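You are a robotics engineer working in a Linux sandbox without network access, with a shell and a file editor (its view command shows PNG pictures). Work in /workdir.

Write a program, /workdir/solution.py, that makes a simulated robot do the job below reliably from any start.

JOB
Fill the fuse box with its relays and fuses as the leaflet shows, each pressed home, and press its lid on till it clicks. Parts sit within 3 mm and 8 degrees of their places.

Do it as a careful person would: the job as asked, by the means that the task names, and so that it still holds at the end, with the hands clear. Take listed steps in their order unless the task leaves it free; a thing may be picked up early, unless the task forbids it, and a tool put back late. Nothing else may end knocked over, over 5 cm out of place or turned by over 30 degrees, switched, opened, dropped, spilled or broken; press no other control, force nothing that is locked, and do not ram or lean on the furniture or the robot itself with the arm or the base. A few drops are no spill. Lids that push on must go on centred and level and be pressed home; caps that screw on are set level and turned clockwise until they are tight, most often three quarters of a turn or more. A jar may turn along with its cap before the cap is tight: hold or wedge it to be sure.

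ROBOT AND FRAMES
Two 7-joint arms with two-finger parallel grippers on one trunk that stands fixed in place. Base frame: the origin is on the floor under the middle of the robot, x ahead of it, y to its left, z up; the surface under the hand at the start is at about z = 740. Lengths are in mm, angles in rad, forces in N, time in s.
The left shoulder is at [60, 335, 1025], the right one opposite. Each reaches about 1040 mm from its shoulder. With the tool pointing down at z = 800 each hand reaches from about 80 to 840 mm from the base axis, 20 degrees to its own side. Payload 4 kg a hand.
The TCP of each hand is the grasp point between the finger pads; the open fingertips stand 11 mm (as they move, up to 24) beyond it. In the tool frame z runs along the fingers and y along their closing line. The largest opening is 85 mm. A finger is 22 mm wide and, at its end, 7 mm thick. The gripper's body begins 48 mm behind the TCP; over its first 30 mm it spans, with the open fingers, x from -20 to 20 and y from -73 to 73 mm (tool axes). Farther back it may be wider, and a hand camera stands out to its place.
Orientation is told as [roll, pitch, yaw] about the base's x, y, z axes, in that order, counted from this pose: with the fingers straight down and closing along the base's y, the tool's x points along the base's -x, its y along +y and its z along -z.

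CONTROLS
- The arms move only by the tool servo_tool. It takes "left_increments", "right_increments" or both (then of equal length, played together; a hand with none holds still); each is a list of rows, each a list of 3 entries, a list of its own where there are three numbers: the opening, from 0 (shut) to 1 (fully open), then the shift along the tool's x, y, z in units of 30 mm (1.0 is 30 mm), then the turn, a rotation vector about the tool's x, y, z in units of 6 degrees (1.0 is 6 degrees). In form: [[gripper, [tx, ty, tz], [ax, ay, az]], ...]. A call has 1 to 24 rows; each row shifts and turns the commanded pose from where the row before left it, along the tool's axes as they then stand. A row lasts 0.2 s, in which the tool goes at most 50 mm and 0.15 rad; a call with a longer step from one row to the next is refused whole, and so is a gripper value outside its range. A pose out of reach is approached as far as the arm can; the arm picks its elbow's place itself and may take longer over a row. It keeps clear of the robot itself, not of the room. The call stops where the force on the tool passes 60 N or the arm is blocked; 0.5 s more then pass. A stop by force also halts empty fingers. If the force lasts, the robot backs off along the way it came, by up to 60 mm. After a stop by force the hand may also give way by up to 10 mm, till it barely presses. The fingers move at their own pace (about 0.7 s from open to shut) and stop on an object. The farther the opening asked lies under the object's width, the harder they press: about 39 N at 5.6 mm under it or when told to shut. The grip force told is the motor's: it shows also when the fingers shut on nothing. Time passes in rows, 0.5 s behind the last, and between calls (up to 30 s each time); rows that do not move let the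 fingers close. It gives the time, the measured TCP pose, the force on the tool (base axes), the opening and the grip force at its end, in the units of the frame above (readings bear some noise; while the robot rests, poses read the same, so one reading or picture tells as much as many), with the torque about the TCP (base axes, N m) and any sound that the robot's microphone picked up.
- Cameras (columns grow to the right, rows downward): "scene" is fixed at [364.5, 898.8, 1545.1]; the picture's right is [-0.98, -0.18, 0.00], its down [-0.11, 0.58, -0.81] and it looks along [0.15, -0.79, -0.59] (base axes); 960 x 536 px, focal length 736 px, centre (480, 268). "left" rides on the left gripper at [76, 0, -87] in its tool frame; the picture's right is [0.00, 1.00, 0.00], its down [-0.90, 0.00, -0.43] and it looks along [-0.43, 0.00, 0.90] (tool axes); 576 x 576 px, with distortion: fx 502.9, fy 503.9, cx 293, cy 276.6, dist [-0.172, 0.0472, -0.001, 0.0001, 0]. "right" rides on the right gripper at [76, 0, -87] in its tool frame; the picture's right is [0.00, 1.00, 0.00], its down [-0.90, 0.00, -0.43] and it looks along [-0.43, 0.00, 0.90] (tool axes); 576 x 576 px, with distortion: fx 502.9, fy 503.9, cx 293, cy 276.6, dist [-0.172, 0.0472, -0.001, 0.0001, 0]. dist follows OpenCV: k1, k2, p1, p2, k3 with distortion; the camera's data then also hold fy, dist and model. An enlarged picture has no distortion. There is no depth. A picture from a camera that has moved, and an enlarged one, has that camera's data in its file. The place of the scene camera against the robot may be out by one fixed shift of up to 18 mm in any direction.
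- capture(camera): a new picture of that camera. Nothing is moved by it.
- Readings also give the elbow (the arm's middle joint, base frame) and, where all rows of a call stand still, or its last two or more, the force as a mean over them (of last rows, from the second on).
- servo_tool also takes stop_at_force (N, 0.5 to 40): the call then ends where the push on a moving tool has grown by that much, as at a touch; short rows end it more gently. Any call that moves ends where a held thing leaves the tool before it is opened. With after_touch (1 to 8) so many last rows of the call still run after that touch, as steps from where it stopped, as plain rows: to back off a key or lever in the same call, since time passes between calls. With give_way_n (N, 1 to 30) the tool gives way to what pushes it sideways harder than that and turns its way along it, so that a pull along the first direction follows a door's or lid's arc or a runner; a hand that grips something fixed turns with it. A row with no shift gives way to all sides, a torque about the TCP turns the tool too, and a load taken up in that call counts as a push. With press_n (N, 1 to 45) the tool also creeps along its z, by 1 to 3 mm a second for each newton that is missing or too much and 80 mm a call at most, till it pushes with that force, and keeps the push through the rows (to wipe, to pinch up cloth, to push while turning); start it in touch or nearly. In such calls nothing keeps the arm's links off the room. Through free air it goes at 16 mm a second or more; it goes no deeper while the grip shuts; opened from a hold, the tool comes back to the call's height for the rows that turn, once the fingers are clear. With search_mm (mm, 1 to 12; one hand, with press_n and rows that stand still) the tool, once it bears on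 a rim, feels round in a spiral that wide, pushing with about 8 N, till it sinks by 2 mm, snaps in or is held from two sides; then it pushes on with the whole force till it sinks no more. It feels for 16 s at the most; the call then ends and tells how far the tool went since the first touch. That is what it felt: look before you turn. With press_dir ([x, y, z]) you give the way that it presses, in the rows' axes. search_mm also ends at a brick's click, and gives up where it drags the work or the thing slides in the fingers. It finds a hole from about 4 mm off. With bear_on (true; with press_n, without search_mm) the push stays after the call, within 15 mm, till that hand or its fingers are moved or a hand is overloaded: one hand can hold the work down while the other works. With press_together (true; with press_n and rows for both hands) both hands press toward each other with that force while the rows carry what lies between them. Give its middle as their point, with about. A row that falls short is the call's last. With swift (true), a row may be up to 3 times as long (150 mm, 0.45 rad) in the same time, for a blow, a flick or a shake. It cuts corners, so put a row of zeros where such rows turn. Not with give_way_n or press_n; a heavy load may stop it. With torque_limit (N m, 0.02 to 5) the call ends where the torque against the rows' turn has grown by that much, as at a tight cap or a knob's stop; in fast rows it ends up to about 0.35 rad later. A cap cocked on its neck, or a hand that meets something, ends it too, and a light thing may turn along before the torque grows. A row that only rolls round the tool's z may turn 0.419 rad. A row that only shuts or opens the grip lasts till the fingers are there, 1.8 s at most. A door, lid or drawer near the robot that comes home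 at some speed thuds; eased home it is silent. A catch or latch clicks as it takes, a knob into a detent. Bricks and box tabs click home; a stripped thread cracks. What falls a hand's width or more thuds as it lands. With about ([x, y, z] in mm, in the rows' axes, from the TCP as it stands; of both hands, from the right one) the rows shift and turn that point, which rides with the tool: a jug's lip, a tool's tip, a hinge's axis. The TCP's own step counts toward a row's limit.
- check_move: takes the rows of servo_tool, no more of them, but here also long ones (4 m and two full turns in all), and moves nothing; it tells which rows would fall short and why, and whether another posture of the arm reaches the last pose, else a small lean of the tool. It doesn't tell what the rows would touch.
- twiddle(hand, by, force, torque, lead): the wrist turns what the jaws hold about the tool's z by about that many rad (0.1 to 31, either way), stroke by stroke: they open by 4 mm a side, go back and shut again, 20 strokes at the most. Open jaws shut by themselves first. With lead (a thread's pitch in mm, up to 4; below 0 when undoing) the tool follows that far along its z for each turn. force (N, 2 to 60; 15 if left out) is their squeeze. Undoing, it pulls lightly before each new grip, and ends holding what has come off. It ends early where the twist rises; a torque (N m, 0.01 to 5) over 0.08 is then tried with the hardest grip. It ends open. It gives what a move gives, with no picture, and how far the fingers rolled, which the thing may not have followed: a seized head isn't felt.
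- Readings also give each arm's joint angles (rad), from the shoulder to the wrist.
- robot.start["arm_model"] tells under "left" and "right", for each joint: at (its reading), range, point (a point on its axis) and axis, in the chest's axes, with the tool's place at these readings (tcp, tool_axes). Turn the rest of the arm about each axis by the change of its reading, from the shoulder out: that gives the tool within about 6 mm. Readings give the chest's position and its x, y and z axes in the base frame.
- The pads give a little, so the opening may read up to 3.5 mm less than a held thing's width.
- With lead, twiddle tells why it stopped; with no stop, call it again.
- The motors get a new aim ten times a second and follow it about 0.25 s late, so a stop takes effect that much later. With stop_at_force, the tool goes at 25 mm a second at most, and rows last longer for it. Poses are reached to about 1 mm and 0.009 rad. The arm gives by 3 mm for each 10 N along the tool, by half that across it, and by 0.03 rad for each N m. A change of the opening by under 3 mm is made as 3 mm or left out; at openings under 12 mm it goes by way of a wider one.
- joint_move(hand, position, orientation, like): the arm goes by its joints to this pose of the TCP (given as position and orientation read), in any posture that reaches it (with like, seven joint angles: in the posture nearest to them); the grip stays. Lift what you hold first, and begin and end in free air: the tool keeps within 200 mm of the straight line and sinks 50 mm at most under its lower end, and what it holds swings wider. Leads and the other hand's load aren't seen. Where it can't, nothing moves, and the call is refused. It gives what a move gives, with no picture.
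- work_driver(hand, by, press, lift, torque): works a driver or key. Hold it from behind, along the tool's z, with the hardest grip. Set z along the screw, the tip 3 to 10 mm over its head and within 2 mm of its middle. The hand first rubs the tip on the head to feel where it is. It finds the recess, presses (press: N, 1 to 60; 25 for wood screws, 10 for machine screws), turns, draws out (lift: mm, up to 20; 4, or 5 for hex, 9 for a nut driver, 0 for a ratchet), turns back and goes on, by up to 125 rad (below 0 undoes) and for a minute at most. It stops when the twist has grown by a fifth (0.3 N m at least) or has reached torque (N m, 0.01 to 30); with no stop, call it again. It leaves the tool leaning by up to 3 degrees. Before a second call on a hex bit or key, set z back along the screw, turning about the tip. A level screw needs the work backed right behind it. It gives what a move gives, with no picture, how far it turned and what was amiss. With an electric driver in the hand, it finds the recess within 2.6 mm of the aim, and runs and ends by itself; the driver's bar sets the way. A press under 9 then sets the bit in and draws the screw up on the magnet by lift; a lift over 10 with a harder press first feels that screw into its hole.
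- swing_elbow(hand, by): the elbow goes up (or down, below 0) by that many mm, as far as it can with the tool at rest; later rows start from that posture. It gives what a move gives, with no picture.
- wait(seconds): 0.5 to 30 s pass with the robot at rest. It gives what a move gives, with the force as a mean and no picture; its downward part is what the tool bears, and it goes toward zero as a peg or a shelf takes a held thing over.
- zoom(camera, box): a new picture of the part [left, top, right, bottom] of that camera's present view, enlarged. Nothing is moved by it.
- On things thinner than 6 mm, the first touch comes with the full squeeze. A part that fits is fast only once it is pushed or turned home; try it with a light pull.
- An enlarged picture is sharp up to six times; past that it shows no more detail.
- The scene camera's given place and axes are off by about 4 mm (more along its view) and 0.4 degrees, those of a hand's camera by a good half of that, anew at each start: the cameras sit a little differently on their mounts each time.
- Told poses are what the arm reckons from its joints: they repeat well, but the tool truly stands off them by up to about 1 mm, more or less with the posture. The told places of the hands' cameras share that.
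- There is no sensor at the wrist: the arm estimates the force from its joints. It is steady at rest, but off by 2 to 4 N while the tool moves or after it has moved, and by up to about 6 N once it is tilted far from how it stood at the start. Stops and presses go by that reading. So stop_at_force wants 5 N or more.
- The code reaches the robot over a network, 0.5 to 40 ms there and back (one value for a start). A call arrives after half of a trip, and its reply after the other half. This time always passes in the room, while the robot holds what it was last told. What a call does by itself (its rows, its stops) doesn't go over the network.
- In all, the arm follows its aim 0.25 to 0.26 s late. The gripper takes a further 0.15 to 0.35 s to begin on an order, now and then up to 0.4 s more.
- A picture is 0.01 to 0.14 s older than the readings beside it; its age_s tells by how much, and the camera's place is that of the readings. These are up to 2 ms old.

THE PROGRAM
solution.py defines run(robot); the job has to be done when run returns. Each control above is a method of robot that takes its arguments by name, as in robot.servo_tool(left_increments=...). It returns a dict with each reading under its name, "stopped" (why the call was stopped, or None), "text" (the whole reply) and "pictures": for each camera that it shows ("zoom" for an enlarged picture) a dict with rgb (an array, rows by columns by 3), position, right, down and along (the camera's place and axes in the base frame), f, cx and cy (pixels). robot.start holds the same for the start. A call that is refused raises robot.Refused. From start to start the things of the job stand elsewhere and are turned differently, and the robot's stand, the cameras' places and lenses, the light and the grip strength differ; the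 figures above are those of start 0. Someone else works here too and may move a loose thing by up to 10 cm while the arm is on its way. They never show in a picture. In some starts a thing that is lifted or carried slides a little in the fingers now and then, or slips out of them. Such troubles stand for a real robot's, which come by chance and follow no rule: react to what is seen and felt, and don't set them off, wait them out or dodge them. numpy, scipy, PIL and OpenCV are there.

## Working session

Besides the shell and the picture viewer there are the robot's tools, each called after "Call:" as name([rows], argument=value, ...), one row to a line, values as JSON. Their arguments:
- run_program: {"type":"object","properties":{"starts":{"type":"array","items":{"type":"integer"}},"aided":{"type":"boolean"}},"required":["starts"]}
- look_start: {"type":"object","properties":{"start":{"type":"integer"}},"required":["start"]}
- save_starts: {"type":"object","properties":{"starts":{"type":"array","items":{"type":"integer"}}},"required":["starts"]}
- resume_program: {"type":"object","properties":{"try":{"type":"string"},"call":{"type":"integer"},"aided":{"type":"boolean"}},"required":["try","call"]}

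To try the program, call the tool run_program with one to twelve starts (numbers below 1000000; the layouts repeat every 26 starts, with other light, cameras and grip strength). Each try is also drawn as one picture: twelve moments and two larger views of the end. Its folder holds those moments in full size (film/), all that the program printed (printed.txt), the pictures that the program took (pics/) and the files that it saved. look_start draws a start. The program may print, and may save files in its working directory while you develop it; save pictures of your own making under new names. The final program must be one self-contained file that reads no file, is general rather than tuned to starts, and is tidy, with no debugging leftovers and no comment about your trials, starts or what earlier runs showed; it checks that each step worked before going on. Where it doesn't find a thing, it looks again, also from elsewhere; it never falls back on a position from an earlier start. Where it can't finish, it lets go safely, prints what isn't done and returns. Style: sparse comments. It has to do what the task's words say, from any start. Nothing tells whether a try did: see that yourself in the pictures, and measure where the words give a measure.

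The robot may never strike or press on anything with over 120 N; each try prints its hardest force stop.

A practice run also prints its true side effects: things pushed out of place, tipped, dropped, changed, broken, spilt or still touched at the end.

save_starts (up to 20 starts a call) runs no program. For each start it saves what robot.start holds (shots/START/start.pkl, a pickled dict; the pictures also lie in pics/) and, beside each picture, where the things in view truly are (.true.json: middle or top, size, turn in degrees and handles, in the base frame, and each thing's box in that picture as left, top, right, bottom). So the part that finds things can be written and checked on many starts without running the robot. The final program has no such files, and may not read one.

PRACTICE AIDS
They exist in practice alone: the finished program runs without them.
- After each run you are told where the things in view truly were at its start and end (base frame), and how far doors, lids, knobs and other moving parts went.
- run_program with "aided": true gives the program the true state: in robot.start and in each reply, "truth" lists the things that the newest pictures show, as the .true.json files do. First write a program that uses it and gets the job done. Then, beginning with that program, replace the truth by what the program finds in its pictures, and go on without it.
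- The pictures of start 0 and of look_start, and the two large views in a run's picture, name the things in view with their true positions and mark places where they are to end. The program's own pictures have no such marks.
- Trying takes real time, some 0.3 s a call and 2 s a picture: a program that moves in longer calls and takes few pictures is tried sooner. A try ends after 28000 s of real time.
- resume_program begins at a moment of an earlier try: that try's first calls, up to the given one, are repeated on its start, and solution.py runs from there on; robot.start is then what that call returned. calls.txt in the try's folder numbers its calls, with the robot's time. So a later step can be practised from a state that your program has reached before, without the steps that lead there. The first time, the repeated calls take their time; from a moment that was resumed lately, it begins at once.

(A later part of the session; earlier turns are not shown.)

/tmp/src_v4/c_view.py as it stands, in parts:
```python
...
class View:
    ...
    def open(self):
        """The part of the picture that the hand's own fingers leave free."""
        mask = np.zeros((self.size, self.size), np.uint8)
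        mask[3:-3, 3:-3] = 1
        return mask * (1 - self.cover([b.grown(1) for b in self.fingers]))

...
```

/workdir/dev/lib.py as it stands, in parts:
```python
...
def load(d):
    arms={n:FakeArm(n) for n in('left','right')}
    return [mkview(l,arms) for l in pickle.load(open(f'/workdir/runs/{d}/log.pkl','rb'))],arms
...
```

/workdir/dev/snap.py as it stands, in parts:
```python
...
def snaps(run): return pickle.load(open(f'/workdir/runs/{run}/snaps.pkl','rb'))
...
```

Call:
run_program(starts=[30,45,34,39,28,29,31,32,36,37,38,40])

```text
start 30: the program ran to its end; ended at 2055 s after 963 calls; force stops 0; side effects: none; picture: runs/027_start30/film.png
truly, at the start (base frame, mm): black cube relay middle [737.0, -45.0, 754.0], turned 143.0 degrees; green cube relay middle [708.0, 45.0, 762.0], turned -9.0 degrees; black cube relay middle [744.0, -128.0, 758.0], turned 95.0 degrees; grey cube relay middle [667.0, 187.0, 756.0], turned 101.0 degrees; blue slim relay middle [704.0, -23.0, 756.0], turned 29.0 degrees; brown slim relay middle [645.0, -63.0, 756.0], turned -173.0 degrees; large orange fuse middle [502.0, 144.0, 752.0], turned -154.0 degrees; large red fuse middle [500.0, -14.0, 752.0], turned 15.0 degrees; large green fuse middle [446.0, -122.0, 744.0], turned 128.0 degrees; small red fuse middle [603.0, 57.0, 757.0], turned -3.0 degrees; small blue fuse middle [454.0, 127.0, 743.0], turned -80.0 degrees; small yellow fuse middle [511.0, -56.0, 751.0], turned -143.0 degrees; small white fuse middle [497.0, 87.0, 751.0], turned 35.0 degrees; small red fuse middle [451.0, 30.0, 743.0], turned -9.0 degrees; small purple fuse middle [486.0, 19.0, 749.0], turned 174.0 degrees; small blue fuse middle [517.0, 183.0, 743.0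], turned 48.0 degrees
truly, at the end (base frame, mm): green cube relay middle [642.0, -168.0, 791.0], turned -90.0 degrees; black cube relay middle [642.0, -212.0, 791.0], turned -90.0 degrees; grey cube relay middle [642.0, -256.0, 791.0], turned -91.0 degrees; brown slim relay middle [599.0, -266.0, 791.0], turned -90.0 degrees; large orange fuse middle [599.0, -149.0, 784.0], turned -90.0 degrees; large red fuse middle [599.0, -190.0, 784.0], turned 90.0 degrees; large green fuse middle [599.0, -230.0, 784.0], turned 90.0 degrees; small red fuse middle [561.0, -115.0, 784.0], turned -90.0 degrees; small blue fuse middle [560.0, -265.0, 784.0], turned -90.0 degrees; small yellow fuse middle [560.0, -165.0, 784.0], turned 90.0 degrees; small white fuse middle [561.0, -190.0, 784.0], turned 90.0 degrees; small red fuse middle [560.0, -215.0, 784.0], turned 90.0 degrees; small purple fuse middle [560.0, -240.0, 784.0], turned 90.0 degrees; small blue fuse middle [561.0, -140.0, 784.0], turned 90.0 degrees; fuse box lid middle [599.0, -190.0, 802.0], turned -90.0 degrees; label feeder middle [626.0, 560.0, 777.0], turned -90.0 degrees

start 45: the program ran to its end; ended at 1975 s after 950 calls; force stops 0; side effects: none; picture: runs/027_start45/film.png
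truly, at the start (base frame, mm): black cube relay middle [735.0, 23.0, 758.0], turned -5.0 degrees; green cube relay middle [705.0, 180.0, 762.0], turned 4.0 degrees; black cube relay middle [649.0, -282.0, 762.0], turned 18.0 degrees; grey cube relay middle [663.0, 128.0, 772.0], turned -90.0 degrees; blue slim relay middle [707.0, 77.0, 756.0], turned -88.0 degrees; brown slim relay middle [742.0, -48.0, 748.0], turned -179.0 degrees; large orange fuse middle [394.0, 84.0, 744.0], turned 51.0 degrees; large red fuse middle [373.0, 201.0, 744.0], turned 178.0 degrees; large green fuse middle [481.0, 60.0, 748.0], turned -37.0 degrees; small red fuse middle [494.0, -13.0, 751.0], turned -174.0 degrees; small blue fuse middle [604.0, 107.0, 757.0], turned 0.0 degrees; small yellow fuse middle [481.0, -81.0, 749.0], turned -39.0 degrees; small white fuse middle [397.0, 232.0, 743.0], turned -109.0 degrees; small red fuse middle [547.0, 20.0, 765.0], turned -90.0 degrees; small purple fuse middle [539.0, 243.0, 743.0], turned -87.0 degrees; small blue fuse middle [491.0, 160.0, 748.0], turned 180.0 degrees
truly, at the end (base frame, mm): black cube relay middle [642.0, -74.0, 791.0], turned -90.0 degrees; green cube relay middle [642.0, -118.0, 791.0], turned -91.0 degrees; grey cube relay middle [642.0, -206.0, 791.0], turned -90.0 degrees; brown slim relay middle [600.0, -216.0, 791.0], turned -90.0 degrees; large orange fuse middle [599.0, -100.0, 784.0], turned -90.0 degrees; large red fuse middle [599.0, -140.0, 784.0], turned 90.0 degrees; large green fuse middle [599.0, -180.0, 784.0], turned 90.0 degrees; small blue fuse middle [560.0, -90.0, 784.0], turned -90.0 degrees; small white fuse middle [561.0, -140.0, 784.0], turned -90.0 degrees; small red fuse middle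 [561.0, -165.0, 784.0], turned -90.0 degrees; small purple fuse middle [561.0, -190.0, 784.0], turned -90.0 degrees; small blue fuse middle [561.0, -215.0, 784.0], turned 90.0 degrees; fuse box lid middle [599.0, -140.0, 802.0], turned -90.0 degrees; return label middle [600.0, 610.0, 815.0], turned -90.0 degrees; label feeder middle [626.0, 610.0, 777.0], turned -90.0 degrees; open fuse box middle [605.0, -140.0, 766.0], turned -90.0 degrees

start 34: the program ran to its end; ended at 1996 s after 938 calls; force stops 0; side effects: none; picture: runs/027_start34/film.png
truly, at the start (base frame, mm): black cube relay middle [683.0, 34.0, 762.0], turned -60.0 degrees; green cube relay middle [713.0, 228.0, 772.0], turned -90.0 degrees; black cube relay middle [793.0, 130.0, 754.0], turned -132.0 degrees; grey cube relay middle [775.0, 242.0, 760.0], turned 9.0 degrees; blue slim relay middle [809.0, 64.0, 748.0], turned 84.0 degrees; brown slim relay middle [801.0, -31.0, 748.0], turned 79.0 degrees; large orange fuse middle [529.0, 43.0, 747.0], turned -23.0 degrees; large red fuse middle [595.0, 283.0, 747.0], turned -132.0 degrees; large green fuse middle [539.0, 173.0, 750.0], turned -177.0 degrees; small red fuse middle [535.0, 203.0, 746.0], turned -45.0 degrees; small blue fuse middle [511.0, 275.0, 743.0], turned -48.0 degrees; small yellow fuse middle [551.0, 239.0, 751.0], turned 174.0 degrees; small white fuse middle [539.0, -44.0, 747.0], turned -180.0 degrees; small red fuse middle [503.0, -4.0, 743.0], turned -54.0 degrees; small purple fuse middle [565.0, 115.0, 751.0], turned 93.0 degrees; small blue fuse middle [654.0, 236.0, 759.0], turned -1.0 degrees
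truly, at the end (base frame, mm): green cube relay middle [693.0, -68.0, 792.0], turned -89.0 degrees; black cube relay middle [693.0, -23.0, 792.0], turned -90.0 degrees; grey cube relay middle [693.0, -156.0, 791.0], turned -90.0 degrees; blue slim relay middle [650.0, -14.0, 791.0], turned -90.0 degrees; large orange fuse middle [650.0, -49.0, 784.0], turned -90.0 degrees; large red fuse middle [650.0, -89.0, 784.0], turned -90.0 degrees; large green fuse middle [650.0, -129.0, 784.0], turned 90.0 degrees; small red fuse middle [611.0, -115.0, 784.0], turned -90.0 degrees; small blue fuse middle [611.0, -165.0, 784.0], turned 90.0 degrees; small yellow fuse middle [611.0, -65.0, 784.0], turned -90.0 degrees; small white fuse middle [610.0, -90.0, 784.0], turned 90.0 degrees; small red fuse middle [611.0, -15.0, 784.0], turned -90.0 degrees; small purple fuse middle [610.0, -140.0, 784.0], turned -90.0 degrees; small blue fuse middle [611.0, -40.0, 784.0], turned 90.0 degrees; fuse box lid middle [650.0, -90.0, 802.0], turned -90.0 degrees; label feeder middle [676.0, 660.0, 777.0], turned -90.0 degrees

start 39: the program ran to its end; ended at 1673 s after 795 calls; force stops 0; side effects: none; picture: runs/027_start39/film.png
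truly, at the start (base frame, mm): black cube relay middle [761.0, -16.0, 762.0], turned 15.0 degrees; green cube relay middle [775.0, 216.0, 759.0], turned 28.0 degrees; black cube relay middle [713.0, 28.0, 772.0], turned -90.0 degrees; grey cube relay middle [713.0, 128.0, 772.0], turned -90.0 degrees; blue slim relay middle [805.0, -95.0, 748.0], turned 17.0 degrees; brown slim relay middle [769.0, 29.0, 754.0], turned 0.0 degrees; large orange fuse middle [560.0, -5.0, 752.0], turned 140.0 degrees; large red fuse middle [552.0, 197.0, 752.0], turned -42.0 degrees; large green fuse middle [390.0, 94.0, 744.0], turned -6.0 degrees; small red fuse middle [504.0, 202.0, 743.0], turned -108.0 degrees; small blue fuse middle [511.0, 93.0, 743.0], turned 41.0 degrees; small yellow fuse middle [518.0, -11.0, 743.0], turned -74.0 degrees; small white fuse middle [520.0, 40.0, 743.0], turned 5.0 degrees; small red fuse middle [529.0, -48.0, 743.0], turned -115.0 degrees; small purple fuse middle [650.0, 26.0, 768.0], turned -138.0 degrees; small blue fuse middle [557.0, 115.0, 751.0], turned -140.0 degrees
truly, at the end (base frame, mm): black cube relay middle [693.0, -161.0, 791.0], turned -91.0 degrees; green cube relay middle [693.0, -117.0, 791.0], turned -91.0 degrees; black cube relay middle [693.0, -73.0, 791.0], turned -91.0 degrees; grey cube relay middle [693.0, -205.0, 791.0], turned -90.0 degrees; blue slim relay middle [650.0, -63.0, 791.0], turned -90.0 degrees; large orange fuse middle [650.0, -99.0, 784.0], turned -90.0 degrees; large red fuse middle [650.0, -139.0, 784.0], turned -90.0 degrees; large green fuse middle [650.0, -179.0, 784.0], turned -90.0 degrees; small red fuse middle [610.0, -164.0, 784.0], turned 90.0 degrees; small blue fuse middle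 [610.0, -89.0, 784.0], turned -90.0 degrees; small white fuse middle [610.0, -139.0, 784.0], turned -90.0 degrees; small purple fuse middle [612.0, -189.0, 784.0], turned 90.0 degrees; small blue fuse middle [611.0, -214.0, 784.0], turned -90.0 degrees; fuse box lid middle [650.0, -139.0, 802.0], turned -90.0 degrees; return label middle [650.0, 610.0, 815.0], turned -90.0 degrees; label feeder middle [676.0, 610.0, 777.0], turned -90.0 degrees

start 28: the program ran to its end; ended at 2211 s after 1083 calls; force stops 0; side effects: none; picture: runs/027_start28/film.png
truly, at the start (base frame, mm): black cube relay middle [739.0, -122.0, 754.0], turned 39.0 degrees; green cube relay middle [705.0, 192.0, 762.0], turned 7.0 degrees; black cube relay middle [746.0, -9.0, 754.0], turned -169.0 degrees; grey cube relay middle [711.0, 93.0, 762.0], turned -8.0 degrees; blue slim relay middle [697.0, -6.0, 756.0], turned 29.0 degrees; brown slim relay middle [631.0, -17.0, 756.0], turned -176.0 degrees; large orange fuse middle [518.0, -14.0, 752.0], turned 140.0 degrees; large red fuse middle [468.0, 265.0, 744.0], turned 99.0 degrees; large green fuse middle [502.0, 75.0, 752.0], turned 107.0 degrees; small red fuse middle [482.0, -34.0, 743.0], turned -57.0 degrees; small blue fuse middle [459.0, 210.0, 743.0], turned -33.0 degrees; small yellow fuse middle [457.0, 154.0, 743.0], turned -107.0 degrees; small white fuse middle [481.0, 115.0, 743.0], turned 129.0 degrees; small red fuse middle [471.0, 29.0, 743.0], turned -2.0 degrees; small purple fuse middle [588.0, 19.0, 768.0], turned -77.0 degrees; small blue fuse middle [504.0, 163.0, 751.0], turned -166.0 degrees
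truly, at the end (base frame, mm): black cube relay middle [637.0, -63.0, 792.0], turned -90.0 degrees; green cube relay middle [637.0, -108.0, 791.0], turned -90.0 degrees; black cube relay middle [638.0, -152.0, 791.0], turned -90.0 degrees; grey cube relay middle [638.0, -196.0, 791.0], turned -90.0 degrees; blue slim relay middle [594.0, -54.0, 791.0], turned -89.0 degrees; brown slim relay middle [595.0, -206.0, 791.0], turned -89.0 degrees; large orange fuse middle [594.0, -90.0, 784.0], turned -89.0 degrees; large red fuse middle [594.0, -130.0, 784.0], turned -89.0 degrees; large green fuse middle [595.0, -171.0, 784.0], turned 91.0 degrees; small blue fuse middle [555.0, -80.0, 784.0], turned -89.0 degrees; small yellow fuse middle [555.0, -105.0, 784.0], turned 91.0 degrees; small white fuse middle [556.0, -130.0, 784.0], turned -89.0 degrees; small red fuse middle [555.0, -155.0, 784.0], turned 91.0 degrees; small purple fuse middle [585.0, 30.0, 768.0], turned -74.0 degrees; small blue fuse middle [556.0, -205.0, 784.0], turned 91.0 degrees; fuse box lid middle [618.0, -384.0, 775.0], turned 17.0 degrees
Not done: purple small fuse, black lid

start 29: the program ran to its end; ended at 1537 s after 747 calls; force stops 0; side effects: none; picture: runs/027_start29/film.png
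truly, at the start (base frame, mm): black cube relay middle [734.0, -151.0, 754.0], turned -111.0 degrees; green cube relay middle [735.0, 111.0, 758.0], turned 32.0 degrees; black cube relay middle [760.0, -95.0, 754.0], turned 97.0 degrees; grey cube relay middle [663.0, 78.0, 772.0], turned -90.0 degrees; blue slim relay middle [722.0, 14.0, 754.0], turned 0.0 degrees; brown slim relay middle [710.0, -94.0, 756.0], turned -19.0 degrees; large orange fuse middle [477.0, -87.0, 747.0], turned 122.0 degrees; large red fuse middle [358.0, 94.0, 744.0], turned 160.0 degrees; large green fuse middle [604.0, 96.0, 765.0], turned -90.0 degrees; small red fuse middle [600.0, 190.0, 743.0], turned 38.0 degrees; small blue fuse middle [507.0, 145.0, 751.0], turned 179.0 degrees; small yellow fuse middle [480.0, 76.0, 743.0], turned -158.0 degrees; small white fuse middle [454.0, 80.0, 743.0], turned 121.0 degrees; small red fuse middle [545.0, -70.0, 751.0], turned -139.0 degrees; small purple fuse middle [480.0, 107.0, 743.0], turned 75.0 degrees; small blue fuse middle [447.0, 8.0, 743.0], turned -4.0 degrees
truly, at the end (base frame, mm): black cube relay middle [642.0, -124.0, 791.0], turned -89.0 degrees; green cube relay middle [642.0, -168.0, 791.0], turned -89.0 degrees; black cube relay middle [642.0, -212.0, 791.0], turned -90.0 degrees; grey cube relay middle [643.0, -256.0, 791.0], turned -89.0 degrees; blue slim relay middle [599.0, -114.0, 791.0], turned -90.0 degrees; brown slim relay middle [600.0, -266.0, 791.0], turned -90.0 degrees; large orange fuse middle [599.0, -149.0, 784.0], turned 90.0 degrees; large green fuse middle [600.0, -229.0, 784.0], turned 90.0 degrees; small red fuse middle [559.0, -115.0, 784.0], turned 90.0 degrees; small blue fuse middle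 [561.0, -265.0, 784.0], turned 90.0 degrees; small yellow fuse middle [561.0, -165.0, 784.0], turned -90.0 degrees; small white fuse middle [559.0, -190.0, 784.0], turned 90.0 degrees; small red fuse middle [561.0, -215.0, 784.0], turned 90.0 degrees; small purple fuse middle [561.0, -240.0, 784.0], turned -90.0 degrees; small blue fuse middle [560.0, -140.0, 784.0], turned 90.0 degrees; fuse box lid middle [599.0, -190.0, 802.0], turned -89.0 degrees

start 31: the program ran to its end; ended at 1869 s after 922 calls; force stops 0; side effects: none; picture: runs/027_start31/film.png
truly, at the start (base frame, mm): black cube relay middle [781.0, -155.0, 758.0], turned -2.0 degrees; green cube relay middle [701.0, 205.0, 758.0], turned 146.0 degrees; black cube relay middle [803.0, -57.0, 754.0], turned 31.0 degrees; grey cube relay middle [754.0, 112.0, 762.0], turned 12.0 degrees; blue slim relay middle [678.0, -65.0, 756.0], turned -104.0 degrees; brown slim relay middle [655.0, 16.0, 772.0], turned -90.0 degrees; large orange fuse middle [437.0, 75.0, 744.0], turned -89.0 degrees; large red fuse middle [552.0, 36.0, 752.0], turned 3.0 degrees; large green fuse middle [583.0, -68.0, 752.0], turned 102.0 degrees; small red fuse middle [499.0, -53.0, 743.0], turned -1.0 degrees; small blue fuse middle [595.0, 180.0, 743.0], turned 31.0 degrees; small yellow fuse middle [564.0, -9.0, 751.0], turned -14.0 degrees; small white fuse middle [551.0, 154.0, 751.0], turned 157.0 degrees; small red fuse middle [688.0, 177.0, 743.0], turned -136.0 degrees; small purple fuse middle [620.0, 186.0, 743.0], turned -152.0 degrees; small blue fuse middle [503.0, 23.0, 743.0], turned 148.0 degrees
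truly, at the end (base frame, mm): black cube relay middle [693.0, -212.0, 791.0], turned -90.0 degrees; green cube relay middle [693.0, -168.0, 791.0], turned -89.0 degrees; grey cube relay middle [693.0, -256.0, 791.0], turned -91.0 degrees; blue slim relay middle [650.0, -114.0, 791.0], turned -90.0 degrees; brown slim relay middle [650.0, -266.0, 791.0], turned -90.0 degrees; large orange fuse middle [650.0, -149.0, 784.0], turned 90.0 degrees; large red fuse middle [650.0, -189.0, 784.0], turned 90.0 degrees; large green fuse middle [650.0, -230.0, 784.0], turned -90.0 degrees; small red fuse middle [611.0, -115.0, 784.0], turned 90.0 degrees; small blue fuse middle [611.0, -265.0, 784.0], turned -90.0 degrees; small yellow fuse middle [611.0, -165.0, 784.0], turned 90.0 degrees; small white fuse middle [611.0, -190.0, 784.0], turned 90.0 degrees; small red fuse middle [611.0, -215.0, 784.0], turned 90.0 degrees; small purple fuse middle [611.0, -240.0, 784.0], turned 90.0 degrees; small blue fuse middle [611.0, -140.0, 784.0], turned -90.0 degrees; fuse box lid middle [650.0, -190.0, 802.0], turned -90.0 degrees

start 32: the program ran to its end; ended at 2102 s after 1011 calls; force stops 0; side effects: none; picture: runs/027_start32/film.png
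truly, at the start (base frame, mm): black cube relay middle [798.0, 81.0, 754.0], turned -148.0 degrees; green cube relay middle [792.0, 137.0, 754.0], turned -152.0 degrees; black cube relay middle [794.0, -85.0, 754.0], turned 37.0 degrees; grey cube relay middle [713.0, 128.0, 772.0], turned -90.0 degrees; blue slim relay middle [759.0, -164.0, 756.0], turned -4.0 degrees; brown slim relay middle [795.0, -26.0, 748.0], turned 39.0 degrees; large orange fuse middle [621.0, 222.0, 747.0], turned -179.0 degrees; large red fuse middle [688.0, 234.0, 744.0], turned -126.0 degrees; large green fuse middle [399.0, 124.0, 744.0], turned -11.0 degrees; small red fuse middle [535.0, 31.0, 753.0], turned 112.0 degrees; small blue fuse middle [526.0, 80.0, 743.0], turned -133.0 degrees; small yellow fuse middle [548.0, 51.0, 751.0], turned 24.0 degrees; small white fuse middle [504.0, 92.0, 743.0], turned 126.0 degrees; small red fuse middle [560.0, 130.0, 751.0], turned 143.0 degrees; small purple fuse middle [567.0, 223.0, 746.0], turned 60.0 degrees; small blue fuse middle [535.0, -32.0, 743.0], turned -82.0 degrees
truly, at the end (base frame, mm): black cube relay middle [693.0, -162.0, 791.0], turned -90.0 degrees; green cube relay middle [692.0, -118.0, 791.0], turned -89.0 degrees; black cube relay middle [692.0, -74.0, 791.0], turned -90.0 degrees; grey cube relay middle [693.0, -206.0, 791.0], turned -89.0 degrees; large orange fuse middle [649.0, -99.0, 784.0], turned 90.0 degrees; large red fuse middle [649.0, -140.0, 784.0], turned -90.0 degrees; large green fuse middle [650.0, -180.0, 784.0], turned -90.0 degrees; small red fuse middle [611.0, -165.0, 784.0], turned 90.0 degrees; small blue fuse middle [611.0, -215.0, 784.0], turned 90.0 degrees; small yellow fuse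 middle [611.0, -115.0, 784.0], turned 90.0 degrees; small white fuse middle [611.0, -140.0, 784.0], turned 90.0 degrees; small red fuse middle [610.0, -65.0, 784.0], turned -90.0 degrees; small purple fuse middle [611.0, -190.0, 784.0], turned -90.0 degrees; fuse box lid middle [649.0, -140.0, 802.0], turned -90.0 degrees; return label middle [650.0, 610.0, 815.0], turned -90.0 degrees; label feeder middle [676.0, 610.0, 777.0], turned -90.0 degrees

start 36: the program ran to its end; ended at 1662 s after 789 calls; force stops 0; side effects: none; picture: runs/027_start36/film.png
truly, at the start (base frame, mm): black cube relay middle [713.0, 128.0, 772.0], turned -90.0 degrees; green cube relay middle [768.0, 149.0, 762.0], turned 0.0 degrees; black cube relay middle [796.0, -3.0, 754.0], turned 82.0 degrees; grey cube relay middle [713.0, 178.0, 772.0], turned -90.0 degrees; blue slim relay middle [767.0, 57.0, 756.0], turned 0.0 degrees; brown slim relay middle [790.0, -56.0, 748.0], turned -71.0 degrees; large orange fuse middle [451.0, 123.0, 744.0], turned -148.0 degrees; large red fuse middle [551.0, 178.0, 752.0], turned -14.0 degrees; large green fuse middle [630.0, 288.0, 744.0], turned -60.0 degrees; small red fuse middle [513.0, 290.0, 743.0], turned -102.0 degrees; small blue fuse middle [522.0, 150.0, 743.0], turned 21.0 degrees; small yellow fuse middle [499.0, -16.0, 743.0], turned -150.0 degrees; small white fuse middle [655.0, 228.0, 768.0], turned 43.0 degrees; small red fuse middle [549.0, -28.0, 751.0], turned 164.0 degrees; small purple fuse middle [515.0, 85.0, 743.0], turned 111.0 degrees; small blue fuse middle [553.0, 81.0, 751.0], turned -2.0 degrees
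truly, at the end (base frame, mm): black cube relay middle [692.0, -113.0, 791.0], turned -89.0 degrees; green cube relay middle [692.0, -68.0, 791.0], turned -90.0 degrees; grey cube relay middle [692.0, -156.0, 791.0], turned -91.0 degrees; brown slim relay middle [650.0, -166.0, 792.0], turned -90.0 degrees; large orange fuse middle [649.0, -50.0, 784.0], turned 90.0 degrees; large red fuse middle [649.0, -90.0, 784.0], turned -90.0 degrees; large green fuse middle [649.0, -130.0, 784.0], turned 90.0 degrees; small red fuse middle [610.0, -115.0, 784.0], turned 90.0 degrees; small blue fuse middle [610.0, -40.0, 784.0], turned 90.0 degrees; small white fuse middle [611.0, -90.0, 784.0], turned 90.0 degrees; small purple fuse middle [610.0, -140.0, 784.0], turned 90.0 degrees; small blue fuse middle [610.0, -165.0, 784.0], turned 90.0 degrees; fuse box lid middle [649.0, -90.0, 802.0], turned -90.0 degrees; label feeder middle [676.0, 660.0, 777.0], turned -90.0 degrees; open fuse box middle [655.0, -90.0, 766.0], turned -90.0 degrees

start 37: the program ran to its end; ended at 1527 s after 743 calls; force stops 0; side effects: none; picture: runs/027_start37/film.png
truly, at the start (base frame, mm): black cube relay middle [718.0, 20.0, 762.0], turned -11.0 degrees; green cube relay middle [663.0, 228.0, 772.0], turned -90.0 degrees; black cube relay middle [757.0, -146.0, 754.0], turned -100.0 degrees; grey cube relay middle [710.0, 193.0, 762.0], turned 3.0 degrees; blue slim relay middle [729.0, 87.0, 748.0], turned 130.0 degrees; brown slim relay middle [729.0, -31.0, 748.0], turned -91.0 degrees; large orange fuse middle [491.0, 176.0, 752.0], turned 78.0 degrees; large red fuse middle [396.0, 14.0, 744.0], turned 34.0 degrees; large green fuse middle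 [340.0, 164.0, 744.0], turned -15.0 degrees; small red fuse middle [454.0, 165.0, 743.0], turned -2.0 degrees; small blue fuse middle [507.0, 69.0, 751.0], turned 48.0 degrees; small yellow fuse middle [458.0, 255.0, 743.0], turned -4.0 degrees; small white fuse middle [460.0, -14.0, 743.0], turned -46.0 degrees; small red fuse middle [476.0, 14.0, 743.0], turned -129.0 degrees; small purple fuse middle [511.0, 245.0, 751.0], turned 156.0 degrees; small blue fuse middle [529.0, 278.0, 743.0], turned 98.0 degrees
truly, at the end (base frame, mm): black cube relay middle [643.0, -111.0, 791.0], turned -90.0 degrees; green cube relay middle [643.0, -68.0, 791.0], turned -90.0 degrees; grey cube relay middle [643.0, -156.0, 791.0], turned -90.0 degrees; blue slim relay middle [600.0, -14.0, 791.0], turned -90.0 degrees; brown slim relay middle [600.0, -166.0, 791.0], turned -90.0 degrees; large orange fuse middle [600.0, -49.0, 784.0], turned 90.0 degrees; large red fuse middle [600.0, -89.0, 784.0], turned 90.0 degrees; large green fuse middle [600.0, -129.0, 784.0], turned 90.0 degrees; small red fuse middle [561.0, -115.0, 784.0], turned 90.0 degrees; small blue fuse middle [561.0, -165.0, 784.0], turned -90.0 degrees; small yellow fuse middle [561.0, -65.0, 784.0], turned 90.0 degrees; small white fuse middle [561.0, -90.0, 784.0], turned -90.0 degrees; small red fuse middle [561.0, -15.0, 784.0], turned -90.0 degrees; small purple fuse middle [561.0, -140.0, 784.0], turned 90.0 degrees; small blue fuse middle [560.0, -40.0, 784.0], turned 90.0 degrees; fuse box lid middle [600.0, -90.0, 802.0], turned -90.0 degrees

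start 38: the program ran to its end; ended at 2090 s after 960 calls; force stops 0; side effects: none; picture: runs/027_start38/film.png
truly, at the start (base frame, mm): black cube relay middle [663.0, 78.0, 772.0], turned -90.0 degrees; green cube relay middle [745.0, 109.0, 754.0], turned -156.0 degrees; black cube relay middle [728.0, 44.0, 759.0], turned 0.0 degrees; grey cube relay middle [717.0, 243.0, 754.0], turned 51.0 degrees; blue slim relay middle [714.0, -254.0, 756.0], turned 18.0 degrees; brown slim relay middle [718.0, -56.0, 756.0], turned 20.0 degrees; large orange fuse middle [460.0, 214.0, 744.0], turned 2.0 degrees; large red fuse middle [604.0, 184.0, 765.0], turned -90.0 degrees; large green fuse middle [437.0, 75.0, 744.0], turned 84.0 degrees; small red fuse middle [553.0, -7.0, 751.0], turned 23.0 degrees; small blue fuse middle [509.0, 95.0, 751.0], turned 111.0 degrees; small yellow fuse middle [486.0, 54.0, 746.0], turned 137.0 degrees; small white fuse middle [448.0, 162.0, 743.0], turned -1.0 degrees; small red fuse middle [499.0, 166.0, 751.0], turned 155.0 degrees; small purple fuse middle [625.0, 235.0, 743.0], turned -40.0 degrees; small blue fuse middle [537.0, 231.0, 743.0], turned 0.0 degrees
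truly, at the end (base frame, mm): black cube relay middle [642.0, -162.0, 791.0], turned -90.0 degrees; black cube relay middle [642.0, -74.0, 791.0], turned -90.0 degrees; grey cube relay middle [643.0, -206.0, 791.0], turned -90.0 degrees; large orange fuse middle [599.0, -100.0, 784.0], turned -90.0 degrees; large red fuse middle [599.0, -140.0, 784.0], turned 90.0 degrees; large green fuse middle [599.0, -180.0, 784.0], turned -90.0 degrees; small blue fuse middle [560.0, -215.0, 784.0], turned 90.0 degrees; small yellow fuse middle [561.0, -115.0, 784.0], turned 90.0 degrees; small white fuse middle [560.0, -140.0, 784.0], turned 90.0 degrees; small red fuse middle [560.0, -165.0, 784.0], turned -90.0 degrees; small purple fuse middle [560.0, -190.0, 784.0], turned 90.0 degrees; small blue fuse middle [561.0, -90.0, 784.0], turned 90.0 degrees; fuse box lid middle [599.0, -140.0, 802.0], turned -90.0 degrees; return label middle [600.0, 610.0, 815.0], turned -90.0 degrees; label feeder middle [626.0, 610.0, 777.0], turned -90.0 degrees; open fuse box middle [605.0, -140.0, 766.0], turned -90.0 degrees

start 40: the program ran to its end; ended at 1862 s after 875 calls; force stops 0; side effects: none; picture: runs/027_start40/film.png
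truly, at the start (base frame, mm): black cube relay middle [663.0, -22.0, 772.0], turned -90.0 degrees; green cube relay middle [725.0, 59.0, 759.0], turned 0.0 degrees; black cube relay middle [742.0, -116.0, 754.0], turned -106.0 degrees; grey cube relay middle [663.0, 28.0, 772.0], turned -90.0 degrees; blue slim relay middle [727.0, -349.0, 751.0], turned -20.0 degrees; brown slim relay middle [710.0, -230.0, 756.0], turned 4.0 degrees; large orange fuse middle [511.0, -108.0, 752.0], turned -157.0 degrees; large red fuse middle [630.0, 131.0, 748.0], turned 31.0 degrees; large green fuse middle [434.0, -99.0, 744.0], turned -84.0 degrees; small red fuse middle [590.0, -114.0, 751.0], turned -53.0 degrees; small blue fuse middle [500.0, -174.0, 751.0], turned 177.0 degrees; small yellow fuse middle [588.0, 121.0, 746.0], turned 108.0 degrees; small white fuse middle [501.0, -74.0, 751.0], turned -155.0 degrees; small red fuse middle [492.0, 24.0, 749.0], turned -180.0 degrees; small purple fuse middle [473.0, -6.0, 743.0], turned 55.0 degrees; small blue fuse middle [458.0, 121.0, 743.0], turned -37.0 degrees
truly, at the end (base frame, mm): black cube relay middle [643.0, -261.0, 791.0], turned -90.0 degrees; green cube relay middle [642.0, -217.0, 791.0], turned -90.0 degrees; black cube relay middle [642.0, -173.0, 791.0], turned -90.0 degrees; grey cube relay middle [643.0, -305.0, 791.0], turned -90.0 degrees; large red fuse middle [599.0, -239.0, 784.0], turned -90.0 degrees; small red fuse middle [560.0, -165.0, 784.0], turned 90.0 degrees; small yellow fuse middle [560.0, -215.0, 784.0], turned 90.0 degrees; small white fuse middle [561.0, -240.0, 784.0], turned 90.0 degrees; small red fuse middle [561.0, -265.0, 784.0], turned 90.0 degrees; small purple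 fuse middle [561.0, -290.0, 784.0], turned -90.0 degrees; small blue fuse middle [561.0, -190.0, 784.0], turned -90.0 degrees; fuse box lid middle [599.0, -239.0, 802.0], turned -90.0 degrees; return label middle [600.0, 510.0, 815.0], turned -90.0 degrees; label feeder middle [626.0, 510.0, 777.0], turned -90.0 degrees; open fuse box middle [605.0, -239.0, 766.0], turned -90.0 degrees; red tape gun middle [538.0, 661.0, 769.0], turned 0.0 degrees
```

```bash
cd /workdir; cat dev/brief.sh; for d in runs/027_start*; do echo "== $d $(grep -c TROUBLE $d/debug.txt) troubles; $(grep -c 'change posture' $d/debug.txt) posture; $(grep -c heard $d/debug.txt) heard; $(tail -1 $d/debug.txt)"; grep "TROUBLE\|heard\|travel stopped" $d/debug.txt | cut -c1-130 | sed 's/ *TROUBLE//' | head -14; done
```

```text
grep -v -E "^box |^calib|^(cube|slim|large|small) (relay|fuse) \[\(|   now |change posture|  costs " runs/$1/debug.txt | sed -E 's/ +/ /g; s/\[ /[/g; s/ \]/]/g; s/99999+[0-9]//; s/(grasp) off \[[^]]*\] (\[[^]]*\]) \[[^]]*\] F \[[^]]*\] \[[^]]*\]/\1 \2/; s/shift //; s/d?\): it sank and bears again, or is held fro?m?/sank/' | cut -c1-150
== runs/027_start28 25 troubles; 0 posture; 0 heard; END 2211.4 cpu 277.641985868 rss 385
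 the purple small fuse does not come along 1193.3 
 the purple small fuse does not come along 1223.8 
 the purple small fuse does not come along 1247.2 
 the purple small fuse does not come along 1282.3 
 the purple small fuse does not come along 1306.1 
 the purple small fuse does not come along 1332.5 
 the purple small fuse does not come along 1356.2 
 the purple small fuse does not come along 1398.9 
 the fingers did not close on the blue small fuse 1432.1 
 the purple small fuse does not come along 1824.9 
 the purple small fuse does not come along 1848.5 
 the purple small fuse does not come along 1878.2 
 the purple small fuse does not come along 1903.0 
 the purple small fuse does not come along 1923.7 
== runs/027_start29 1 troubles; 0 posture; 0 heard; END 1536.7 cpu 141.495669212 rss 387
 the fingers did not close on the yellow small fuse 1172.0 
== runs/027_start30 7 troubles; 0 posture; 0 heard; END 2054.8 cpu 183.500875426 rss 398
 the red small fuse does not come along 1686.2 
 the red small fuse does not come along 1709.4 
 the red small fuse does not come along 1733.2 
 the red small fuse does not come along 1754.4 
 the red small fuse does not come along 1782.8 
 the red small fuse does not come along 1812.0 
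 the fingers did not close on the red small fuse 1849.4 
== runs/027_start31 6 troubles; 0 posture; 0 heard; END 1868.8 cpu 180.886609457 rss 393
 the black cube relay is no longer where it was 440.8 
 the orange large fuse is no longer where it was 724.0 
 the fingers did not close on the blue small fuse 1547.2 
 the fingers did not close on the blue small fuse 1563.9 
 the fingers did not close on the blue small fuse 1576.3 
 the fingers did not close on the blue small fuse 1593.2 
== runs/027_start32 5 troubles; 0 posture; 2 heard; END 2101.8 cpu 187.39079764 rss 384
    heard thud 722.9
   travel stopped right stopped in row 6 (right hand): the held thing left the tool; the commanded pose is now the measured one [6
 the blue slim relay has slipped out of the fingers 722.9 
 the fingers did not close on the red small fuse 1513.8 
 the blue small fuse has slipped out of the fingers 1753.1 
    heard thud 1871.5
   travel stopped right stopped in row 9 (right hand): the held thing left the tool; the commanded pose is now the measured one [6
 the blue small fuse has slipped out of the fingers 1871.5 
 the blue small fuse does not come along 1942.3 
== runs/027_start34 3 troubles; 1 posture; 1 heard; END 1996.0 cpu 196.710010146 rss 387
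    heard thud 590.7
   travel stopped right stopped in row 5 (right hand): the held thing left the tool; the commanded pose is now the measured one [6
 the blue slim relay has slipped out of the fingers 590.7 
 the red small fuse has slipped out of the fingers 1524.2 
 the white small fuse does not come along 1650.6 
== runs/027_start36 0 troubles; 2 posture; 0 heard; END 1661.6 cpu 141.469314615 rss 393
== runs/027_start37 0 troubles; 0 posture; 0 heard; END 1527.3 cpu 120.190425893 rss 386
== runs/027_start38 1 troubles; 3 posture; 0 heard; END 2089.9 cpu 215.98477723 rss 394
 the black cube relay is no longer where it was 296.8 
   travel stopped left None [ 189.32 -251.66  825.66] [ 191.6 -246.3  825.8] [696.26  15.73  93.79  -2.56] [1.269, 1.098, -0.473, 
   travel stopped left None [ 189.32 -251.66  825.66] [ 191.9 -246.3  825.7] [696.26  15.73  93.79  -2.56] [1.269, 1.098, -0.473, 
   travel stopped left None [ 189.32 -251.66  825.66] [ 212.8 -198.9  891.8] [696.26  15.73  93.79  -2.56] [1.3, 0.958, -0.302, 0.
   travel stopped left None [ 163.77 -130.28  834.26] [169.9 -72.4 887.9] [371.64  80.89  33.41   2.15] [0.918, 0.803, -1.239, 2.2
   travel stopped left None [ 163.77 -130.28  834.26] [169.9 -72.4 888. ] [371.64  80.89  33.41   2.15] [0.918, 0.803, -1.239, 2.2
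   travel stopped left None [ 163.77 -130.28  834.26] [ 188.2 -128.7  878.5] [371.64  80.89  33.41   2.15] [1.129, 0.71, -0.833, 2
== runs/027_start39 2 troubles; 1 posture; 0 heard; END 1673.4 cpu 169.405612928 rss 395
 the dark green cube relay is no longer where it was 182.8 
 the red small fuse is no longer where it was 1116.7 
== runs/027_start40 2 troubles; 0 posture; 0 heard; END 1862.2 cpu 161.350629871 rss 395
 the white small fuse has slipped out of the fingers 1067.2 
 the fingers did not close on the red small fuse 1393.6 
== runs/027_start45 4 troubles; 1 posture; 1 heard; END 1974.7 cpu 179.706400553 rss 382
   travel stopped right stopped in row 7 (right hand): the held thing left the tool; the commanded pose is now the measured one [ 
 the dark green cube relay has slipped out of the fingers 272.2 
 the black cube relay has slipped out of the fingers 464.7 
   travel stopped left stopped in row 5 (right hand): the held thing left the tool; the commanded pose is now the measured one [38
 the brown slim relay has slipped out of the fingers 682.3 
    heard thud 1415.4
   travel stopped right stopped in row 8 (right hand): the held thing left the tool; the commanded pose is now the measured one [ 
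 the white small fuse has slipped out of the fingers 1415.4 
```

```bash
cd /workdir; sed -n '/^purple small/,$p' runs/027_start28/debug.txt | grep -v "free\|box\|over\|touch\|push" | cut -c1-250 | head -70
```

```text
purple small fuse [588.02  19.31 771.24] t 1166.3
   #30 study shift [-0.82  0.98 -0.17] turn [-0.39 -0.18  0.39] flip 179 match 0.67 lead 0.005
  pick right 3.9  w 5.1 bite 6.4 spare 5.5 tilt 0.0
   grasp off [-0.26 -0.19 -0.04] [ 0.44  0.79 -0.16] [-0.34  0.61  1.64] F [-0.9, 1.9, -0.5] [-3.9, 7.5, -1.8] width 5.3 of 5.1 asked 0 grip 30.9 False
  TROUBLE the purple small fuse does not come along 1193.3 
   #31 study shift [ 2.7  -0.72 -0.1 ] turn [-0.  -0.   3.5] flip 180 match 0.68 lead 0.008
  pick left 3.9  w 5.1 bite 6.2 spare 5.5 tilt 15.0
   grasp off [ 0.15  0.05 -0.29] [-0.75 -0.14  0.15] [ 1.19 -0.41  2.64] F [-0.9, 1.6, 1.1] [2.4, -0.3, -1.1] width 5.0 of 5.1 asked 0 grip 29.7 False
  TROUBLE the purple small fuse does not come along 1223.8 
   #32 study shift [ 2.    1.84 -0.11] turn [ 0.    0.   -0.43] flip 0 match 0.80 lead 0.014
  pick left 3.9  w 5.1 bite 6.2 spare 5.5 tilt 15.0
   grasp off [ 0.44 -0.61 -0.07] [-0.8   0.48  0.16] [-0.6  -0.05  3.94] F [-0.5, 0.1, 1.5] [-3.6, -4.4, -12.1] width 5.0 of 5.1 asked 0 grip 29.6 False
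  TROUBLE the purple small fuse does not come along 1247.2 
   #33 study shift [-1.18  1.77  0.02] turn [2.73 1.24 0.22] flip 180 match 0.86 lead 0.001
  pick right 1.2  w 5.1 bite 6.8 spare 5.5 tilt 3.0
   grasp off [ 0.04 -0.    1.  ] [-0.15  0.22 -0.38] [0.21 0.38 4.74] F [0.3, 0.8, -0.6] [2.5, 0.9, -3.1] width 5.3 of 5.1 asked 0 grip 29.9 False
  TROUBLE the purple small fuse does not come along 1282.3 
   #34 study shift [-0.14 -0.42  0.01] turn [-2.74 -1.23 -0.69] flip 180 match 0.67 lead 0.006
  pick right 3.9  w 5.1 bite 6.2 spare 5.5 tilt 15.0
   grasp off [-0.13  0.31  0.46] [ 0.52 -0.6  -0.2 ] [-1.08  0.38  3.52] F [0.0, 0.6, -2.3] [-2.9, 4.4, -1.4] width 5.0 of 5.1 asked 0 grip 31.0 False
  TROUBLE the purple small fuse does not come along 1306.1 
   #35 study shift [ 1.74 -0.92  0.19] turn [-0.   -0.    1.63] flip 180 match 0.95 lead 0.011
  pick left 3.9  w 5.1 bite 6.2 spare 5.5 tilt 15.0
   grasp off [-0.15  0.15  0.34] [-0.51 -0.6   0.14] [-1.46 -0.34  2.99] F [0.5, 2.5, 1.5] [-0.1, -3.2, -4.1] width 5.3 of 5.1 asked 0 grip 29.9 False
  TROUBLE the purple small fuse does not come along 1332.5 
   #36 study shift [-2.04  0.98 -0.13] turn [ 0.    0.   -0.62] flip 180 match 0.74 lead 0.003
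  pick left 3.9  w 5.1 bite 6.2 spare 5.5 tilt 15.0
   grasp off [ 0.13 -0.28  0.38] [-0.11  0.14  0.01] [-0.4  -0.01  3.24] F [-1.0, 1.4, 2.0] [-2.1, -4.2, -1.7] width 5.3 of 5.1 asked 0 grip 29.7 False
  TROUBLE the purple small fuse does not come along 1356.2 
   #37 study shift [-1.    1.97 -0.41] turn [2.18 2.66 0.55] flip 180 match 0.87 lead 0.010
  pick right 1.5  w 5.1 bite 6.2 spare 5.5 tilt 13.0
   grasp off [ 0.62 -0.15  0.87] [-0.35  0.19 -0.03] [1.03 0.4  4.18] F [-0.6, 1.5, -1.3] [2.7, 1.4, -6.9] width 5.3 of 5.1 asked 0 grip 29.2 False
  TROUBLE the purple small fuse does not come along 1398.9 
blue small fuse [501.23 162.55 750.15] t 1398.9
   #38 study shift [-2.71  0.65  0.32] turn [0.28 0.11 0.6 ] flip 0 match 0.66 lead 0.096
  pick left 6.5  w 19.1 bite 5.1 spare 2.0 tilt 0.0
   grasp failed off [-0.21 -3.94 -7.6 ] [  0.03  -6.02 -15.52] F [-0.3, 1.5, 3.4] True
  TROUBLE the fingers did not close on the blue small fuse 1432.1 
   #39 study shift [ 1.16  0.69 -0.06] turn [-0.   -0.    0.35] flip 0 match 0.63 lead 0.100
  pick left 6.6  w 19.1 bite 4.2 spare 5.5 tilt 0.0
   grasp off [-0.52 -0.02  0.42] [0.04 0.44 0.22] [0.04 0.44 0.22] F [-0.3, 1.0, -0.1] [-0.3, 1.1, -0.1] width 19.1 of 19.1 asked 16.1 grip 18.5 False
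  costs [   6.  1011.9 1001.8] doubt 0
  put down [420.03  40.03 764.2 ] 75.0
   #40 study shift [-0.54 -1.02  0.1 ] turn [-0.1  -0.14  0.58] flip 179 match 0.64 lead 0.100
  pick left 2.8  w 19.1 bite 3.1 spare 5.5 tilt 0.0
   grasp off [0.24 0.3  0.59] [-0.32  0.2  -0.21] [-0.18 -0.64 -0.61] F [-0.5, 1.2, 0.7] [-0.5, 0.8, -0.9] width 19.1 of 19.1 asked 17.0 grip 17.3 False
  costs [   6.  1020.6    1.8] doubt 0
   #41 held shift [-1.32  0.69  1.16] turn [0.23 2.13 0.86] flip 0 match 0.82 lead 0.073
   grasp off [ 0.02 -0.46  0.59] [ 0.04 -0.38 -0.4 ] [ 0.14  0.11 -0.36] F [-1.9, 0.7, 0.1] [-2.0, 2.5, 1.7] width 5.3 of 5.1 asked 0 grip 29.0 False
  costs [6.  0.7 3.5] doubt 0
   press from 1.7 right True False
   pressed -0.3 [-1.3, 0.1, 2.4] [0.95 1.1 ] True
white small fuse [483.48 112.66 742.42] t 1558.2
   #42 study shift [-0.82  0.03 -0.  ] turn [0.49 0.65 1.4 ] flip 179 match 0.78 lead 0.100
  pick left 8.4 rough w 26.0 bite 3.7 spare 5.5 tilt 0.0
   grasp off [-0.37  0.19 -0.44] [ 0.33 -0.21 -0.04] [ 0.13  0.09 -0.94] F [0.2, 0.5, 0.1] [-0.2, -1.0, 1.8] width 24.4 of 26.0 asked 23.4 grip 1.8 False
  put down [412.58  46.49 763.56] 75.0
   #43 study shift [ 0.22  0.18 -1.4 ] turn [0.24 0.19 0.27] flip 0 match 0.69 lead 0.100
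  pick left 3.5  w 19.1 bite 3.1 spare 5.5 tilt 0.0
   grasp off [-0.52 -0.23  0.36] [-0.18  0.13 -0.14] [ 0.78 -0.11 -0.84] F [0.3, 0.6, 0.4] [0.5, 1.5, 1.9] width 19.1 of 19.1 asked 17.0 grip 17.4 False
  costs [   6.  1020.6    2.3] doubt 0
   #44 held shift [-2.2   0.72  0.7 ] turn [0.38 2.24 0.77] flip 179 match 0.79 lead 0.079
   grasp off [ 0.42  0.21 -0.19] [ 0.02 -0.24  0.25] [-0.03 -0.06  0.13] F [-1.1, 1.7, -0.7] [-0.5, 1.6, -0.2] width 5.3 of 5.1 asked 0 grip 27.9 False
  costs [6.  0.9 4.1] doubt 0
   search -0.5 [0.3, 2.3, 0.8] [-1.56 -2.52  0.03] : it sank and bears again, or is held fro True 1674.8
red small fuse [481.12 -30.66 742.15] t 1677.9
   #45 study shift [-0.7   0.11  0.36] turn [-0.59 -0.15 -0.7 ] flip 0 match 0.68 lead 0.100
  pick right 8.4 rough w 22.0 bite 3.6 spare 5.5 tilt 0.0
   grasp off [ 0.27  0.44 -0.62] [-0.1  -0.01 -0.11] [-0.3   0.24 -1.01] F [-0.7, 1.2, 0.9] [-0.6, 3.1, 1.8] width 19.5 of 22.0 asked 16.3 grip 16.8 False
  put down [429.87  36.36 763.73] 75.0
```

```bash
cd /workdir; cat dev/c1.py; python dev/c1.py 027_start28 1184 1196 | cut -c1-330; grep -A8 "^purple small" runs/021_start2/debug.txt runs/017_start2/debug.txt | cut -c1-220; ls runs/027_start28 | head -20
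```

```text
import pickle,sys,numpy as np
C=pickle.load(open(f'/workdir/runs/{sys.argv[1]}/calls.pkl','rb'))
for c in C:
    st=c['st']
    if float(sys.argv[2])<=st['time']<=float(sys.argv[3]):
        n='left' if 'left_increments' in c['k'] or c['k'].get('hand')=='left' else 'right'
        rows=c['k'].get(n+'_increments',[])
        print(c['n'],st['time'],n[0],len(rows),{k:v for k,v in c['k'].items() if 'incr' not in k and k!='press_dir'},st[n+'_position'],'F',st[n+'_ft_force'],'w',st[n+'_width'],st[n+'_grip_force'],(st['stopped'] or '')[:90],{k:v for k,v in st.items() if not k.startswith(('left_','right_','chest','time','stopped'))} or '')
570 1184.5 r 1 {} [574.5, 17.7, 822.9] F [0.4, 1.0, -0.9] w 16.5 0.1  {"right joints allow a turn about the tool's z of": [3.142, -4.014]}
571 1185.8 r 4 {} [573.7, 17.4, 810.7] F [0.8, 0.8, 0.5] w 16.5 0.0  {"right joints allow a turn about the tool's z of": [3.142, -4.014]}
572 1187.5 r 6 {'stop_at_force': 8} [574.6, 16.6, 791.3] F [-0.9, 1.9, -0.5] w 16.5 0.0  {"right joints allow a turn about the tool's z of": [3.142, -4.014]}
573 1188.6 r 1 {} [573.8, 16.6, 789.5] F [-3.9, 7.5, -1.8] w 5.3 30.9  {"right joints allow a turn about the tool's z of": [3.142, -4.014]}
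574 1190.3 r 6 {'stop_at_force': 25} [575.1, 16.7, 810.8] F [-1.6, 0.5, -2.1] w 0.0 24.4 stopped in row 6 (right hand): the held thing left the tool; the commanded pose is now the {"right joints allow a turn about the tool's z of": [3.142, -4.014]}
575 1191.6 r 1 {} [575.0, 16.8, 810.8] F [-1.8, 0.2, -1.8] w 12.9 0.1  {"right joints allow a turn about the tool's z of": [3.142, -4.014]}
576 1193.3 r 6 {} [575.4, 17.5, 855.9] F [1.4, 1.7, -1.0] w 12.9 0.2  {"right joints allow a turn about the tool's z of": [2.967, -4.014]}
calls.pkl
calls.txt
crops0.jpg
crops1.jpg
crops2.jpg
debug.txt
film
film.png
pics
printed.txt
snaps.pkl
solution.py
```

```bash
cd /workdir; python - <<'E'
import cv2,numpy as np,pickle
S=pickle.load(open('runs/027_start28/snaps.pkl','rb'))
ims=[cv2.imread(f'runs/027_start28/crops{k}.jpg') for k in range(3)]
tiles=[im[r*200:(r+1)*200,c*200:(c+1)*200] for im in ims for r in range(im.shape[0]//200) for c in range(8)]
k=0;out=[]
for i,s in enumerate(S):
    for v in s['views']:
        if 30<=i<=37: out.append(tiles[k])
        k+=1
cv2.imwrite('view/a.jpg',np.vstack([np.hstack(out[i:i+8]) for i in range(0,16,8)]))
print([v['n'] for v in S[30]['views']]); 
import os; f=sorted(os.listdir('runs/027_start28/pics')); print(len(f),f[:4])
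E
python dev/c1.py 027_start28 1240 1247 | cut -c1-200;python dev/c1.py 027_start28 1274 1283 | cut -c1-200; ls runs/021_start2 runs/017_start2; grep -c . runs/021_start2/debug.txt; cat runs/021_start2/printed.txt | tail -3
```

```text
[94, 95]
342 ['000_left.json', '000_left.png', '000_right.json', '000_right.png']
598 1240.1 l 4 {} [585.8, 20.3, 810.4] F [-0.9, 0.6, 2.7] w 16.5 0.1  {"left joints allow a turn about the tool's z of": [4.189, -2.443]}
599 1241.6 l 5 {'stop_at_force': 8} [584.9, 18.9, 795.8] F [-0.5, 0.1, 1.5] w 16.5 0.1  {"left joints allow a turn about the tool's z of": [4.189, -2.443]}
600 1242.7 l 1 {} [584.0, 19.2, 792.1] F [-3.6, -4.4, -12.1] w 5.0 29.6  {"left joints allow a turn about the tool's z of": [4.189, -2.443]}
601 1244.2 l 6 {'stop_at_force': 25} [585.5, 18.9, 803.6] F [0.0, -0.7, 1.8] w 0.0 25.5 stopped in row 5 (left hand): the force on the tool changed by as much as was asked; the c {"left joints allow a
602 1245.5 l 1 {} [585.3, 18.7, 799.8] F [-0.3, 0.6, 0.5] w 12.9 0.1  {"left joints allow a turn about the tool's z of": [4.189, -2.443]}
613 1275.3 r 5 {} [591.3, 21.6, 803.0] F [-0.6, 0.8, 0.3] w 16.5 0.1  {"right joints allow a turn about the tool's z of": [6.283, -0.698]}
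614 1276.6 r 4 {'stop_at_force': 8} [591.3, 22.3, 794.3] F [0.3, 0.8, -0.6] w 16.5 0.1  {"right joints allow a turn about the tool's z of": [6.283, -0.698]}
615 1278.1 r 1 {} [590.8, 22.6, 789.2] F [2.5, 0.9, -3.1] w 5.3 29.9  {"right joints allow a turn about the tool's z of": [6.283, -0.698]}
616 1279.7 r 6 {'stop_at_force': 25} [590.9, 21.6, 800.9] F [-0.8, 2.5, 1.1] w 0.0 21.4 stopped in row 5 (right hand): the force on the tool changed by as much as was asked; the  {"right joints allow 
617 1280.8 r 1 {} [589.7, 20.9, 796.7] F [0.2, 1.0, -2.2] w 12.9 0.1  {"right joints allow a turn about the tool's z of": [6.283, -0.698]}
618 1282.3 r 5 {} [590.7, 18.3, 841.9] F [0.4, 1.2, -1.4] w 12.9 0.0  {"right joints allow a turn about the tool's z of": [6.283, -0.698]}
runs/017_start2:
calls.txt
debug.txt
film
film.png
log.pkl
pics
printed.txt
solution.py

runs/021_start2:
calls.pkl
calls.txt
crops0.jpg
debug.txt
film
film.png
pics
printed.txt
snaps.pkl
solution.py
101
Not done: black cube relay, dark green cube relay, black cube relay, grey cube relay, brown slim relay, orange large fuse, red large fuse, green large fuse, red small fuse, white small fuse, red small fuse, purple small fuse, blue small fuse, black lid
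```

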